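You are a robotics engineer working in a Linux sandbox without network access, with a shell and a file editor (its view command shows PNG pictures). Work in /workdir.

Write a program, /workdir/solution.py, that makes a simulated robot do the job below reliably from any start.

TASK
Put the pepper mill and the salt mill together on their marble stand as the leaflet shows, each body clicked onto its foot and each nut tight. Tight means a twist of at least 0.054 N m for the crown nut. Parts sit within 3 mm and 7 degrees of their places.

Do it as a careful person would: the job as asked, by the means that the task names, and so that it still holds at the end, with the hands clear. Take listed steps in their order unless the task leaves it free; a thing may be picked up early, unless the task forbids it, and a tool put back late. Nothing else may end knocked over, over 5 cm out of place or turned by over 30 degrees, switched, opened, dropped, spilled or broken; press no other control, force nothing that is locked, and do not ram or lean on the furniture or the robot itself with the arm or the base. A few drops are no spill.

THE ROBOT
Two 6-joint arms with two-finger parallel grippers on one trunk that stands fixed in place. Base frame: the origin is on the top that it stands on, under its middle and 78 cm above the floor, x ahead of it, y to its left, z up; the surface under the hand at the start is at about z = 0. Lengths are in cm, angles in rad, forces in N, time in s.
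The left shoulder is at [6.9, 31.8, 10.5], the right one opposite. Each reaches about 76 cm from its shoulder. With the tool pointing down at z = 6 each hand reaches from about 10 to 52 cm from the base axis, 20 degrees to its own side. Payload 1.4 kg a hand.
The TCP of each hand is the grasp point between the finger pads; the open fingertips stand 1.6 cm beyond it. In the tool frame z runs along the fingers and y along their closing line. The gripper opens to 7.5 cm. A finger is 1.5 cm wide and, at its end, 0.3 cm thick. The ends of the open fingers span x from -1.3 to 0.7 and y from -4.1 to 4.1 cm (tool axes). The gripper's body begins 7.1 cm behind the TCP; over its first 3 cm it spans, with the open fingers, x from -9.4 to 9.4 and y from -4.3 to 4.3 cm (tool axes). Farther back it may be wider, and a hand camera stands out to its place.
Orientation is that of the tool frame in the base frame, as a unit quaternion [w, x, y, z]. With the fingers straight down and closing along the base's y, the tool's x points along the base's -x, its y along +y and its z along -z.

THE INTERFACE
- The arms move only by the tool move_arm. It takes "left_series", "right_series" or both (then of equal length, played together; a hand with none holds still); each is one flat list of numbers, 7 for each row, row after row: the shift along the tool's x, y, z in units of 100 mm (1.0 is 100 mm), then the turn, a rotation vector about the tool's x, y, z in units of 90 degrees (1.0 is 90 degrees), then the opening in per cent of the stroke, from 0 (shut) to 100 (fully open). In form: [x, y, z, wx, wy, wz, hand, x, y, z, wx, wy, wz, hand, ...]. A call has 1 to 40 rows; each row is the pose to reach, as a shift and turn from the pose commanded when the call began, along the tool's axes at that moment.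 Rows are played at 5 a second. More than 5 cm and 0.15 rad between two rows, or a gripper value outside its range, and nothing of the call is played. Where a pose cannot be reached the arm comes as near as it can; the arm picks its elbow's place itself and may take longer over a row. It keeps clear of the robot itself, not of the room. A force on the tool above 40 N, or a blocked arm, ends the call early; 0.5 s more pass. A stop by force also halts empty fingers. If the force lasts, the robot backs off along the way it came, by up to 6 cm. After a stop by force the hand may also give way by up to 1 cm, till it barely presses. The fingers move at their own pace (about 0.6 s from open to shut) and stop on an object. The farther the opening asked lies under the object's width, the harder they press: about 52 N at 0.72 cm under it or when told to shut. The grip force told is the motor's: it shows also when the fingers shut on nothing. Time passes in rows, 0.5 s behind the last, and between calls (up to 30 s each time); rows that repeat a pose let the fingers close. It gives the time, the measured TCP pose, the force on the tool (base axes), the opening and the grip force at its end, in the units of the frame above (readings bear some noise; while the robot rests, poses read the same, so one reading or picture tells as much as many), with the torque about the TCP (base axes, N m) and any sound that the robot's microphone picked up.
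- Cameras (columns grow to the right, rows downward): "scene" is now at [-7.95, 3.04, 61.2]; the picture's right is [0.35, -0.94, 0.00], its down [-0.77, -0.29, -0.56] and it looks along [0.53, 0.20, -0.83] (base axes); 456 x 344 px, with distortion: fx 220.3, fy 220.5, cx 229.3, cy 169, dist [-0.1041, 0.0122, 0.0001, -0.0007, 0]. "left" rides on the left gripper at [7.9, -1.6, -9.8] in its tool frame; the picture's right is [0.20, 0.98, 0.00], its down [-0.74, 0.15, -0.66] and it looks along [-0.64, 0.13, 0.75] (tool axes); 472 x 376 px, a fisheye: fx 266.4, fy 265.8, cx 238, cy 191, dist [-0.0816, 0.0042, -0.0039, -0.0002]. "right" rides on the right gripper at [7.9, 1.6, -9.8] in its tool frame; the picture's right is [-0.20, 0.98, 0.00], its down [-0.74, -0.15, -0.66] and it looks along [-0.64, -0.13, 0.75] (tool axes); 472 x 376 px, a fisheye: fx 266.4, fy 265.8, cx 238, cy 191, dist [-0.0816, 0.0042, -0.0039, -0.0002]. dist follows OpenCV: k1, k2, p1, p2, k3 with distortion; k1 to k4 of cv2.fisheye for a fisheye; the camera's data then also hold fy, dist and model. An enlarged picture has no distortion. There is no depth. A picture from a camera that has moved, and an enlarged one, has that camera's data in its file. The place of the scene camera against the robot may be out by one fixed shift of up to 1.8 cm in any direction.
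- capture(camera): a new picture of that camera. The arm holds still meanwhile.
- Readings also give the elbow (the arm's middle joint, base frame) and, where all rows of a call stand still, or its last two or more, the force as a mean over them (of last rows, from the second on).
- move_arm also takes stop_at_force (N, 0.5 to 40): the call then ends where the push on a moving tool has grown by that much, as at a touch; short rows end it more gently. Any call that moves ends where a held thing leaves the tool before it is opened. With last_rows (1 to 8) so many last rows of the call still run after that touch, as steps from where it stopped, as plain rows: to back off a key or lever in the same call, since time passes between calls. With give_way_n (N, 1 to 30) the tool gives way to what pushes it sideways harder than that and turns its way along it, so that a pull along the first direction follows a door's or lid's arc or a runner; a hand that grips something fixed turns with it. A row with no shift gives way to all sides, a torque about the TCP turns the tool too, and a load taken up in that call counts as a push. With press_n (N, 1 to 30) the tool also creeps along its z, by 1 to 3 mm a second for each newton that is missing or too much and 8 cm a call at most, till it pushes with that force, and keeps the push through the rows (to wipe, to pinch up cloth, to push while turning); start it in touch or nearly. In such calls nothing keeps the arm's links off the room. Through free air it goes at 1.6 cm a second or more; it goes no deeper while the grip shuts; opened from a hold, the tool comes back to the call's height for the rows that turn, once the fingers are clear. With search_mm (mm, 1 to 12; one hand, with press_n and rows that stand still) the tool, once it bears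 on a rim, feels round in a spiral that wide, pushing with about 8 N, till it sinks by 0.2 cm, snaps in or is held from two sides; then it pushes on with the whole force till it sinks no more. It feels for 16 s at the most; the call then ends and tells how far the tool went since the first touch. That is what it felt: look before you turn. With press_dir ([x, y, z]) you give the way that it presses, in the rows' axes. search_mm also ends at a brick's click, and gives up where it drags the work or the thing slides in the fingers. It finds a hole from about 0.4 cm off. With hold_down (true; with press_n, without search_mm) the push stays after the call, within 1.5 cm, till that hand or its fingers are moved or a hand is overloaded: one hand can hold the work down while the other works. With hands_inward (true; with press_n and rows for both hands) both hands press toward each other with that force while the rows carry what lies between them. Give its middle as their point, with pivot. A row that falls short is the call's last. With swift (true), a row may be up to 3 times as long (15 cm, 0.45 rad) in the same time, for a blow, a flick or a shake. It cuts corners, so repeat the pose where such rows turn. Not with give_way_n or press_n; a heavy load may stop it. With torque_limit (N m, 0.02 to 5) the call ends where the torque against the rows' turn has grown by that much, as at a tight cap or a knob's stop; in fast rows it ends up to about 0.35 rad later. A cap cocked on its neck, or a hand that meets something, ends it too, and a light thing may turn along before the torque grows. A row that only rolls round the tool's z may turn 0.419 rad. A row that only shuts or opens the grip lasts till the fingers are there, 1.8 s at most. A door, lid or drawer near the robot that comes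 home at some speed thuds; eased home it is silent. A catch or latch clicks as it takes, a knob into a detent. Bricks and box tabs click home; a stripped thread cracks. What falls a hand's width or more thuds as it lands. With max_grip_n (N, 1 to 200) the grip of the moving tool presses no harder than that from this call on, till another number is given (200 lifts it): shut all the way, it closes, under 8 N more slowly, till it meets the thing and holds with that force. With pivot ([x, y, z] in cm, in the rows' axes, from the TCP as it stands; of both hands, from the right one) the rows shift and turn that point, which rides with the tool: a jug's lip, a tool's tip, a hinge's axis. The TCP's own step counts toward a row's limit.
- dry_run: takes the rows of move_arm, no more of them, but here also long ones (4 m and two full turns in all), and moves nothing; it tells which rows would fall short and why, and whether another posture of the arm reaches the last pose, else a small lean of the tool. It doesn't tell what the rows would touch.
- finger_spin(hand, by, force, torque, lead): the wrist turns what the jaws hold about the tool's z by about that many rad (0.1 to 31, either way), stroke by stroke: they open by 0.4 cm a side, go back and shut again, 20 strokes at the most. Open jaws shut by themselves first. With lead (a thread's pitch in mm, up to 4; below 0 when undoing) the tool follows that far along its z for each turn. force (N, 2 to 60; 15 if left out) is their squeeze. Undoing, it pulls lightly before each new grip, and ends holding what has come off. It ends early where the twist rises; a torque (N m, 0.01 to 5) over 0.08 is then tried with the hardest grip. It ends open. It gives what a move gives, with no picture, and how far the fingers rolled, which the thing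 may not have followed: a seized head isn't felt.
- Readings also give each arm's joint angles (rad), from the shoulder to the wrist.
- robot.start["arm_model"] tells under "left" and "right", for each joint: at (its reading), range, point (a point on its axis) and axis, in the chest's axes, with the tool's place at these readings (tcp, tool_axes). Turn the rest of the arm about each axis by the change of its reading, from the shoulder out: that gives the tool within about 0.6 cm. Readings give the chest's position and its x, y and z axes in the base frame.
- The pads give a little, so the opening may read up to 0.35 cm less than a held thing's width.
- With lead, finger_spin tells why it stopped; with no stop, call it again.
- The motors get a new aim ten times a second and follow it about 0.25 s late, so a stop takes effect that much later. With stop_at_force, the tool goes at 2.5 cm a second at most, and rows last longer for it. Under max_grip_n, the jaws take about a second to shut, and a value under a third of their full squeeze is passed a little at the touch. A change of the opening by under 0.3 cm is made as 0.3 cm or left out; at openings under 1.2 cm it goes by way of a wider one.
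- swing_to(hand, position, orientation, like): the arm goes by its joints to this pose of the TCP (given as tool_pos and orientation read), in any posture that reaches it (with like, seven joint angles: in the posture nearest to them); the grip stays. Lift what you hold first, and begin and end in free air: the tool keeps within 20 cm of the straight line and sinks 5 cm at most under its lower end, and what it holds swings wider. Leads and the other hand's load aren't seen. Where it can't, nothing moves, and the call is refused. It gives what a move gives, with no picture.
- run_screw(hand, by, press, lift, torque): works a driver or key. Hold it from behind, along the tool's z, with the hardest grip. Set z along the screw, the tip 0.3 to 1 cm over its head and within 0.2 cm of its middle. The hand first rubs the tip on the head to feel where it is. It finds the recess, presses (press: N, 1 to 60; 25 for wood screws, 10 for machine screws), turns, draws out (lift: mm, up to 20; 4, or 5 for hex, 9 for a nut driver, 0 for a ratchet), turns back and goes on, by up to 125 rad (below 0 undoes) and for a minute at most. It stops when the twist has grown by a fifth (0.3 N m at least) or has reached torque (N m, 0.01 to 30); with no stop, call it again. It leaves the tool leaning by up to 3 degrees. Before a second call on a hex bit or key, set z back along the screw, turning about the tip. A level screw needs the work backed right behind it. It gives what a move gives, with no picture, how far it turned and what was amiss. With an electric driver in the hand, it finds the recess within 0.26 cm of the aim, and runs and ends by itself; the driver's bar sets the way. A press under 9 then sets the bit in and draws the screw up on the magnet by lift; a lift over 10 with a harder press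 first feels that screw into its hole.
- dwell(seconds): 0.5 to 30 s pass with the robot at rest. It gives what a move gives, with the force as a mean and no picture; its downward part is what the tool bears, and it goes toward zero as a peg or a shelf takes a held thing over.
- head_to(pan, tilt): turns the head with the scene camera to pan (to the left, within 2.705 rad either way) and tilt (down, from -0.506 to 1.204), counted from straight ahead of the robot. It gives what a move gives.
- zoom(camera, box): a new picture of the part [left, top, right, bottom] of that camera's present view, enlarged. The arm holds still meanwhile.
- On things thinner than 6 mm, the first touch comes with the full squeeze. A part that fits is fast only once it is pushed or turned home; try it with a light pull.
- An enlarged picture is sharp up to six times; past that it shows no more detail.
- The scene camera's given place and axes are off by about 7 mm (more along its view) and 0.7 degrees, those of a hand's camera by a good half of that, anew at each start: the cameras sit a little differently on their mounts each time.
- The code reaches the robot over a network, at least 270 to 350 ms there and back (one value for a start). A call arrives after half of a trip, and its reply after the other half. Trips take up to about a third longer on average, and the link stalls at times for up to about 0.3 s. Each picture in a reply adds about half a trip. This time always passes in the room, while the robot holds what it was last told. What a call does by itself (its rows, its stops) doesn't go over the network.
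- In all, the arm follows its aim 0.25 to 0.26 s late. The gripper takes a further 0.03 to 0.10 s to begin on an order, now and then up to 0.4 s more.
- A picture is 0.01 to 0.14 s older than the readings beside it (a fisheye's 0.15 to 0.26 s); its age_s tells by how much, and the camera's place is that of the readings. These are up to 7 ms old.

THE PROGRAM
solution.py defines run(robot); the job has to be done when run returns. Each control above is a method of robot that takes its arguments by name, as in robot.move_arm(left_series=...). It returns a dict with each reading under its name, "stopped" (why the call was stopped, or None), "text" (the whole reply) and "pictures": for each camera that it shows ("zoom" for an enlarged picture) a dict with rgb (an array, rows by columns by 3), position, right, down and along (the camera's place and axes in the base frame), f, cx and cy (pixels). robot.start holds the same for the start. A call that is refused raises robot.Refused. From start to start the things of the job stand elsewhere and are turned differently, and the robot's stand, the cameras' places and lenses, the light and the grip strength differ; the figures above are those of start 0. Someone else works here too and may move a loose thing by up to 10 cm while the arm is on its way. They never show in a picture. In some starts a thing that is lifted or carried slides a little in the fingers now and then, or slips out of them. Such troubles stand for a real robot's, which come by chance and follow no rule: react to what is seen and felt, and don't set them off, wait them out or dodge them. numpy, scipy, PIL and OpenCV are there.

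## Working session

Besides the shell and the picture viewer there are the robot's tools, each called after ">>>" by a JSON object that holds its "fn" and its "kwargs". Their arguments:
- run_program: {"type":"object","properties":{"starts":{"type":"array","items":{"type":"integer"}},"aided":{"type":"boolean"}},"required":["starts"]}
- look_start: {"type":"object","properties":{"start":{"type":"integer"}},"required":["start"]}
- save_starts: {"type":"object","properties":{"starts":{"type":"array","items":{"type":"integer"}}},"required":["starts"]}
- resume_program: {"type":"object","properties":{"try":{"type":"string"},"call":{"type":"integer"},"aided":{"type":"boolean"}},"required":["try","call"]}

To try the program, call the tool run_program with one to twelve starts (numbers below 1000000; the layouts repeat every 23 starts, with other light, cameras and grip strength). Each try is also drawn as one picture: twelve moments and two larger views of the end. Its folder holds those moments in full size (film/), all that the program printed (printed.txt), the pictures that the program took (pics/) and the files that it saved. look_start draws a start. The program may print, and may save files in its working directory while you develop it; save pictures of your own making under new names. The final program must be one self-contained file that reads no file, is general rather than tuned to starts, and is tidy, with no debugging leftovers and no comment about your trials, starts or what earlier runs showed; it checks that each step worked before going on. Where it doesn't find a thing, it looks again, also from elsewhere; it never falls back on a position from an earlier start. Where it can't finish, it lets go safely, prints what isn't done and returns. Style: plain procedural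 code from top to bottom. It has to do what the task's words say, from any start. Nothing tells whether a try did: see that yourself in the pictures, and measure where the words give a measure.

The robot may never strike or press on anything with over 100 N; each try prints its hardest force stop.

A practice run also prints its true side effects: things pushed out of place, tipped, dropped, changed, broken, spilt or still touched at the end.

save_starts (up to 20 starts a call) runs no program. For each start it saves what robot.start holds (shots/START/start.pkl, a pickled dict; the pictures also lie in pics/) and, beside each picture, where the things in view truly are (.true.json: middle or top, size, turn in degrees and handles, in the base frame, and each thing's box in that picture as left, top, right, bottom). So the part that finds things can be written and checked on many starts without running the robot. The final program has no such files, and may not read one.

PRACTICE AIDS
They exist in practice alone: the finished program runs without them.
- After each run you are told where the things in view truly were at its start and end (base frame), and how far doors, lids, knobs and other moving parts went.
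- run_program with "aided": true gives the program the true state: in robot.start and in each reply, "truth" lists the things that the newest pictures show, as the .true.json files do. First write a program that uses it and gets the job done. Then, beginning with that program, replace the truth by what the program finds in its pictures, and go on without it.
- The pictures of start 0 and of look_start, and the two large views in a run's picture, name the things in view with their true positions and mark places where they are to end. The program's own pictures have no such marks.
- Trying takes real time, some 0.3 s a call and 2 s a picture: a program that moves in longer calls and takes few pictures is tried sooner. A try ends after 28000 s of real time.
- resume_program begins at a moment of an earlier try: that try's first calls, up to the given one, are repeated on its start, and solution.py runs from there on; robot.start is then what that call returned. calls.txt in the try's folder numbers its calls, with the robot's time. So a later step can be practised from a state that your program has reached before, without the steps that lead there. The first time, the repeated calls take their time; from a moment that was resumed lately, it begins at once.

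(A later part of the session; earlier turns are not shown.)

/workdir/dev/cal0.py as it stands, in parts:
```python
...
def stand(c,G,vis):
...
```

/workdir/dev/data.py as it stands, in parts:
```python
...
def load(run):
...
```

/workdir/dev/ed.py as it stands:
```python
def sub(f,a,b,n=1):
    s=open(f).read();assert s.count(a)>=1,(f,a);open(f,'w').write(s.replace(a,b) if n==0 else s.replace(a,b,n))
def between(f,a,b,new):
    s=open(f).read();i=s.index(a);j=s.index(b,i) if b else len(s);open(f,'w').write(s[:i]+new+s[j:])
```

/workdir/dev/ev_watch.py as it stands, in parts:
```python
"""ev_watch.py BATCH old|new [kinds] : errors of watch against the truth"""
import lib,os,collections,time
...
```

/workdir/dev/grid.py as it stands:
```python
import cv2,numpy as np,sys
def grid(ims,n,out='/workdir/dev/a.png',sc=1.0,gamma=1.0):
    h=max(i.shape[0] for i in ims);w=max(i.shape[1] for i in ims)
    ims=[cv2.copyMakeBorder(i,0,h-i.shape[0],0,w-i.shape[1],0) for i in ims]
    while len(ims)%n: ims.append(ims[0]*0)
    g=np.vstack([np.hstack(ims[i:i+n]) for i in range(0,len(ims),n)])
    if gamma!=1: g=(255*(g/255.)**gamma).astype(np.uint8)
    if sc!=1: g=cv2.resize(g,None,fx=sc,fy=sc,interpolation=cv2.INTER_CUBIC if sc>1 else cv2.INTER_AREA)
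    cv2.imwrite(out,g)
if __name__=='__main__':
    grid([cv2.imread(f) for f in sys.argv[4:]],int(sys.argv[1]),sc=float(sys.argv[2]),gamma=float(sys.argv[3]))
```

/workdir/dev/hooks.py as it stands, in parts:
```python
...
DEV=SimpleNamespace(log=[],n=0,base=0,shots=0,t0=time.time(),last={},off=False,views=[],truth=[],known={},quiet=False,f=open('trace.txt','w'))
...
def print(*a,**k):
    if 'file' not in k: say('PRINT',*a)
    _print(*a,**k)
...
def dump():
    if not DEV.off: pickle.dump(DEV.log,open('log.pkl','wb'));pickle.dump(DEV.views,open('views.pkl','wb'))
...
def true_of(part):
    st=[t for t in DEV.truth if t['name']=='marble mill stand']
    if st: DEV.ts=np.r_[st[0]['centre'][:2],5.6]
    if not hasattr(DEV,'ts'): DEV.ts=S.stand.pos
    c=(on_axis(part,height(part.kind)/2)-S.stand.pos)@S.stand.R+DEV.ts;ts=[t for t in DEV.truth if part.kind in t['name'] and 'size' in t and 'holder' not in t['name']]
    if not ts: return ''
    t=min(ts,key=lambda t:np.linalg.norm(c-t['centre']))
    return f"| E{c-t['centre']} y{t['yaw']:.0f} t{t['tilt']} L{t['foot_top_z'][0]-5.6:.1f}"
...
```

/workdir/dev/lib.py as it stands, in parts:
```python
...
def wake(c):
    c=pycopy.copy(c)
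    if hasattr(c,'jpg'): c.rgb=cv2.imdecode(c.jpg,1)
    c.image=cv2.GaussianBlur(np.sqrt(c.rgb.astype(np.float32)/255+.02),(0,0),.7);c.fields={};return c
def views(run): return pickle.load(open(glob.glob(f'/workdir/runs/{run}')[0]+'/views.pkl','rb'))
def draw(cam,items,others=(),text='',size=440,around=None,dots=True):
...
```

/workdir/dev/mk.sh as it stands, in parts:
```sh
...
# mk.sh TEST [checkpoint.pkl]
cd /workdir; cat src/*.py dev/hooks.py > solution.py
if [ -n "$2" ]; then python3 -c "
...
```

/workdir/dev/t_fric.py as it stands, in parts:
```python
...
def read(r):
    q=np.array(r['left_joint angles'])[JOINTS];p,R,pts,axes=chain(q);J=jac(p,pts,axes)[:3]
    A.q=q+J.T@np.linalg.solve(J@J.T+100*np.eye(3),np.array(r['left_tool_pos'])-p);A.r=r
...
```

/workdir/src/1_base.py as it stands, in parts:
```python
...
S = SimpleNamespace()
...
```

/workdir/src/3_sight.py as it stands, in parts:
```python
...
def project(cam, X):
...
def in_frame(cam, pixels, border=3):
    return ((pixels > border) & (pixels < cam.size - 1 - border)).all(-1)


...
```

View /workdir/dev/a.png

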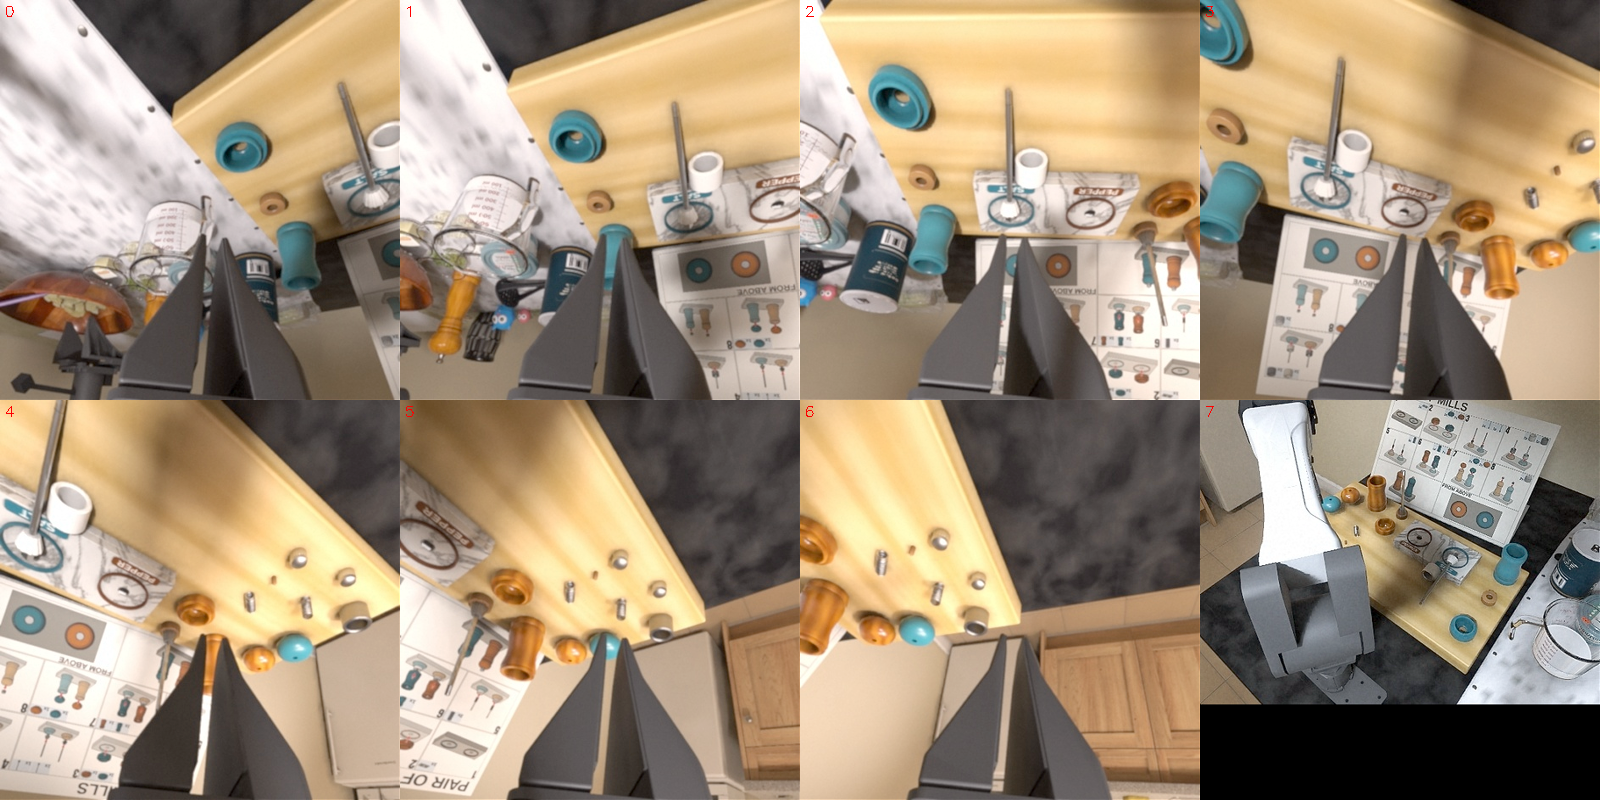

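```bash
cd /workdir/dev; export OMP_NUM_THREADS=1; cat > dr1.py <<'E'
from lib import *
ims=[]
for a in sys.argv[2:]:
    run,kind,nm=a.split(':')
    v=[v for v in views('023_start'+run) if v.fn=='drop' and v.key[1]==kind][0]
    vars(S).update(pickle.loads(v.post))
    ts=np.r_[[t for t in v.truth if t['name']=='marble mill stand'][0]['centre'][:2],5.6]
    t=max([t for t in v.truth if nm in t['name'] and 'holder' not in t['name']],key=lambda t:t['tilt'])
    X=S.stand.pos+S.stand.R@(t['centre']-ts)
    cs=[wake(c) for c in v.cams[:7]];cs=sorted([c for c in cs if in_frame(c,project(c,X),30)],key=lambda c:np.linalg.norm(c.pos-X))[:2]
    ims+=[draw(c,[],[],f'{a} {t["tilt"]}',266,(X,float(sys.argv[1]))) for c in cs]
montage(ims,6)
print(t)
E
python3 dr1.py 2.6 19:ring:white\ burr 26:ring:white\ burr 16:ring:white\ burr 32:ring:white\ burr 34:ring:silver\ burr 25:ring:silver\ burr 30:nut:nut 31:nut:nut 20:spring:spring
```

```text
Traceback (most recent call last):
  File "/workdir/dev/dr1.py", line 7, in <module>
    ts=np.r_[[t for t in v.truth if t['name']=='marble mill stand'][0]['centre'][:2],5.6]
             ~~~~~~~~~~~~~~~~~~~~~~~~~~~~~~~~~~~~~~~~~~~~~~~~~~~~~~^^^
IndexError: list index out of range
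```

View /workdir/dev/a.png

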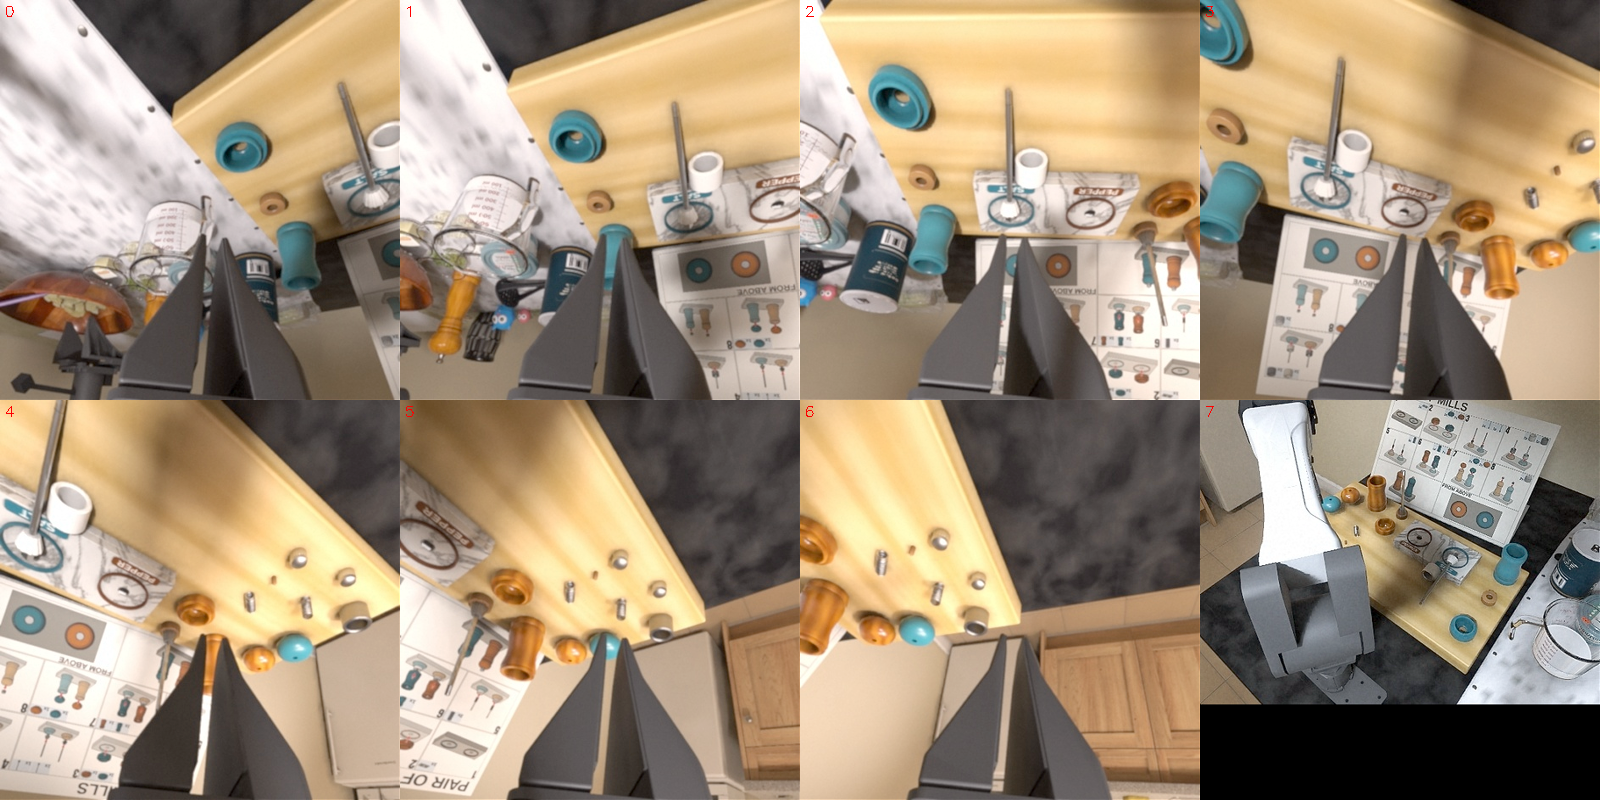

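```bash
cd /workdir/dev; export OMP_NUM_THREADS=1; cat > dr_data.py <<'E'
from lib import *
D={}
for d in sorted(glob.glob('/workdir/runs/023_start*')):
    log=pickle.load(open(d+'/log.pkl','rb'))
    ts=np.r_[[t for l in log[:90] for t in l[2].get('truth',[]) if t['name']=='marble mill stand'][0]['centre'][:2],5.6]
    for v in views(d[14:]):
        if v.fn=='drop': v.ts=ts;D[d[-2:],v.key[1]]=v
pickle.dump(D,open('drops.pkl','wb'));print(len(D));print([t for t in D['16','shaft'].truth if 'shaft' in t['name'] or 'ring' in t['name']])
E
python3 dr_data.py | cut -c1-2500; sed -i "s/^    v=\[v for v in views.*/    v=D[run,kind]/; s/^    ts=np.r_.*/    ts=v.ts/; s/^ims=\[\]/ims=[];D=pickle.load(open('drops.pkl','rb'))/; s/^print(t)//" dr1.py; python3 dr1.py 2.6 19:ring:white\ burr 26:ring:white\ burr 16:ring:white\ burr 32:ring:white\ burr 34:ring:silver\ burr 25:ring:silver\ burr 30:nut:nut 31:nut:nut 20:spring:mill\ spring
```

```text
Traceback (most recent call last):
  File "/workdir/dev/dr_data.py", line 5, in <module>
    ts=np.r_[[t for l in log[:90] for t in l[2].get('truth',[]) if t['name']=='marble mill stand'][0]['centre'][:2],5.6]
             ~~~~~~~~~~~~~~~~~~~~~~~~~~~~~~~~~~~~~~~~~~~~~~~~~~~~~~~~~~~~~~~~~~~~~~~~~~~~~~~~~~~~~^^^
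IndexError: list index out of range
Traceback (most recent call last):
  File "/workdir/dev/dr1.py", line 2, in <module>
    ims=[];D=pickle.load(open('drops.pkl','rb'))
                         ~~~~^^^^^^^^^^^^^^^^^^
FileNotFoundError: [Errno 2] No such file or directory: 'drops.pkl'
```

View /workdir/dev/a.png

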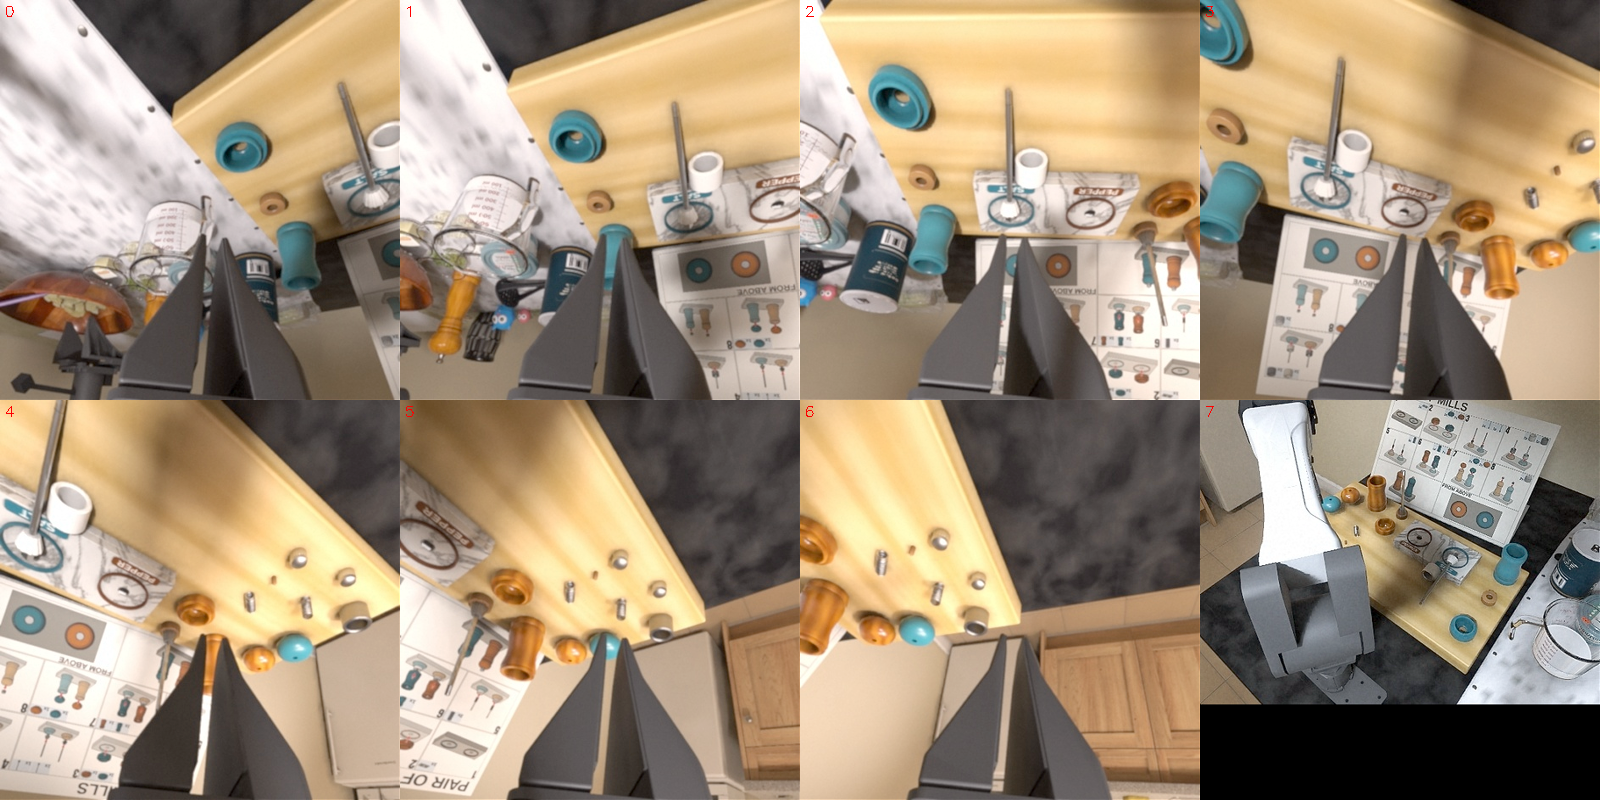

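```bash
cd /workdir/dev; export OMP_NUM_THREADS=1; python3 - <<'E'
exec(open('ed.py').read())
sub('dr_data.py',"if t['name']=='marble mill stand'][0]['centre'][:2],5.6]","if t['name']=='salt mill foot'][0]['centre'][:2],5.6]+[13,14.5,0]")
sub('ev_watch.py',"if t['name']=='marble mill stand'][0]['centre'][:2],5.6]","if t['name']=='salt mill foot'][0]['centre'][:2],5.6]+[13,14.5,0]")
sub('hooks.py',"""    st=[t for t in DEV.truth if t['name']=='marble mill stand']
    if st: DEV.ts=np.r_[st[0]['centre'][:2],5.6]
    if not hasattr(DEV,'ts'): DEV.ts=S.stand.pos
""","""    DEV.ts=np.r_[np.round((S.stand.pos[:2]-[39.5,30.2])/5)*5+[39.5,30.2],5.6]
""")
E
python3 dr_data.py | cut -c1-1500 && python3 dr1.py 2.6 19:ring:white\ burr 26:ring:white\ burr 16:ring:white\ burr 32:ring:white\ burr 34:ring:silver\ burr 25:ring:silver\ burr 30:nut:nut 31:nut:nut 20:spring:mill\ spring && echo drawn
```

```text
70
[{'name': 'silver cone shaft', 'centre': [44.5, 43.8, 10.6], 'size': [2.2, 2.2, 14.0], 'yaw': -90.0, 'tilt': 0, 'foot_top_z': [3.7, 17.6]}, {'name': 'silver burr ring', 'centre': [26.0, 59.7, 4.9], 'size': [3.2, 3.2, 2.6], 'yaw': -90.0, 'tilt': 0, 'foot_top_z': [3.6, 6.2]}, {'name': 'white cone shaft', 'centre': [32.6, 25.2, 5.5], 'size': [2.2, 2.2, 14.0], 'yaw': -80.0, 'tilt': 103, 'foot_top_z': [2.3, 8.6]}, {'name': 'white burr ring', 'centre': [33.1, 27.5, 5.2], 'size': [3.2, 3.2, 2.6], 'yaw': -89.0, 'tilt': 90, 'foot_top_z': [3.0, 7.4]}, {'name': 'mill spring', 'centre': [32.8, 48.7, 4.2], 'size': [1.2, 1.2, 2.8], 'yaw': -44.0, 'tilt': 90, 'foot_top_z': [3.4, 5.0]}, {'name': 'mill spring', 'centre': [28.5, 53.7, 5.0], 'size': [1.2, 1.2, 2.8], 'yaw': -90.0, 'tilt': 0, 'foot_top_z': [3.6, 6.4]}]
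drawn
```

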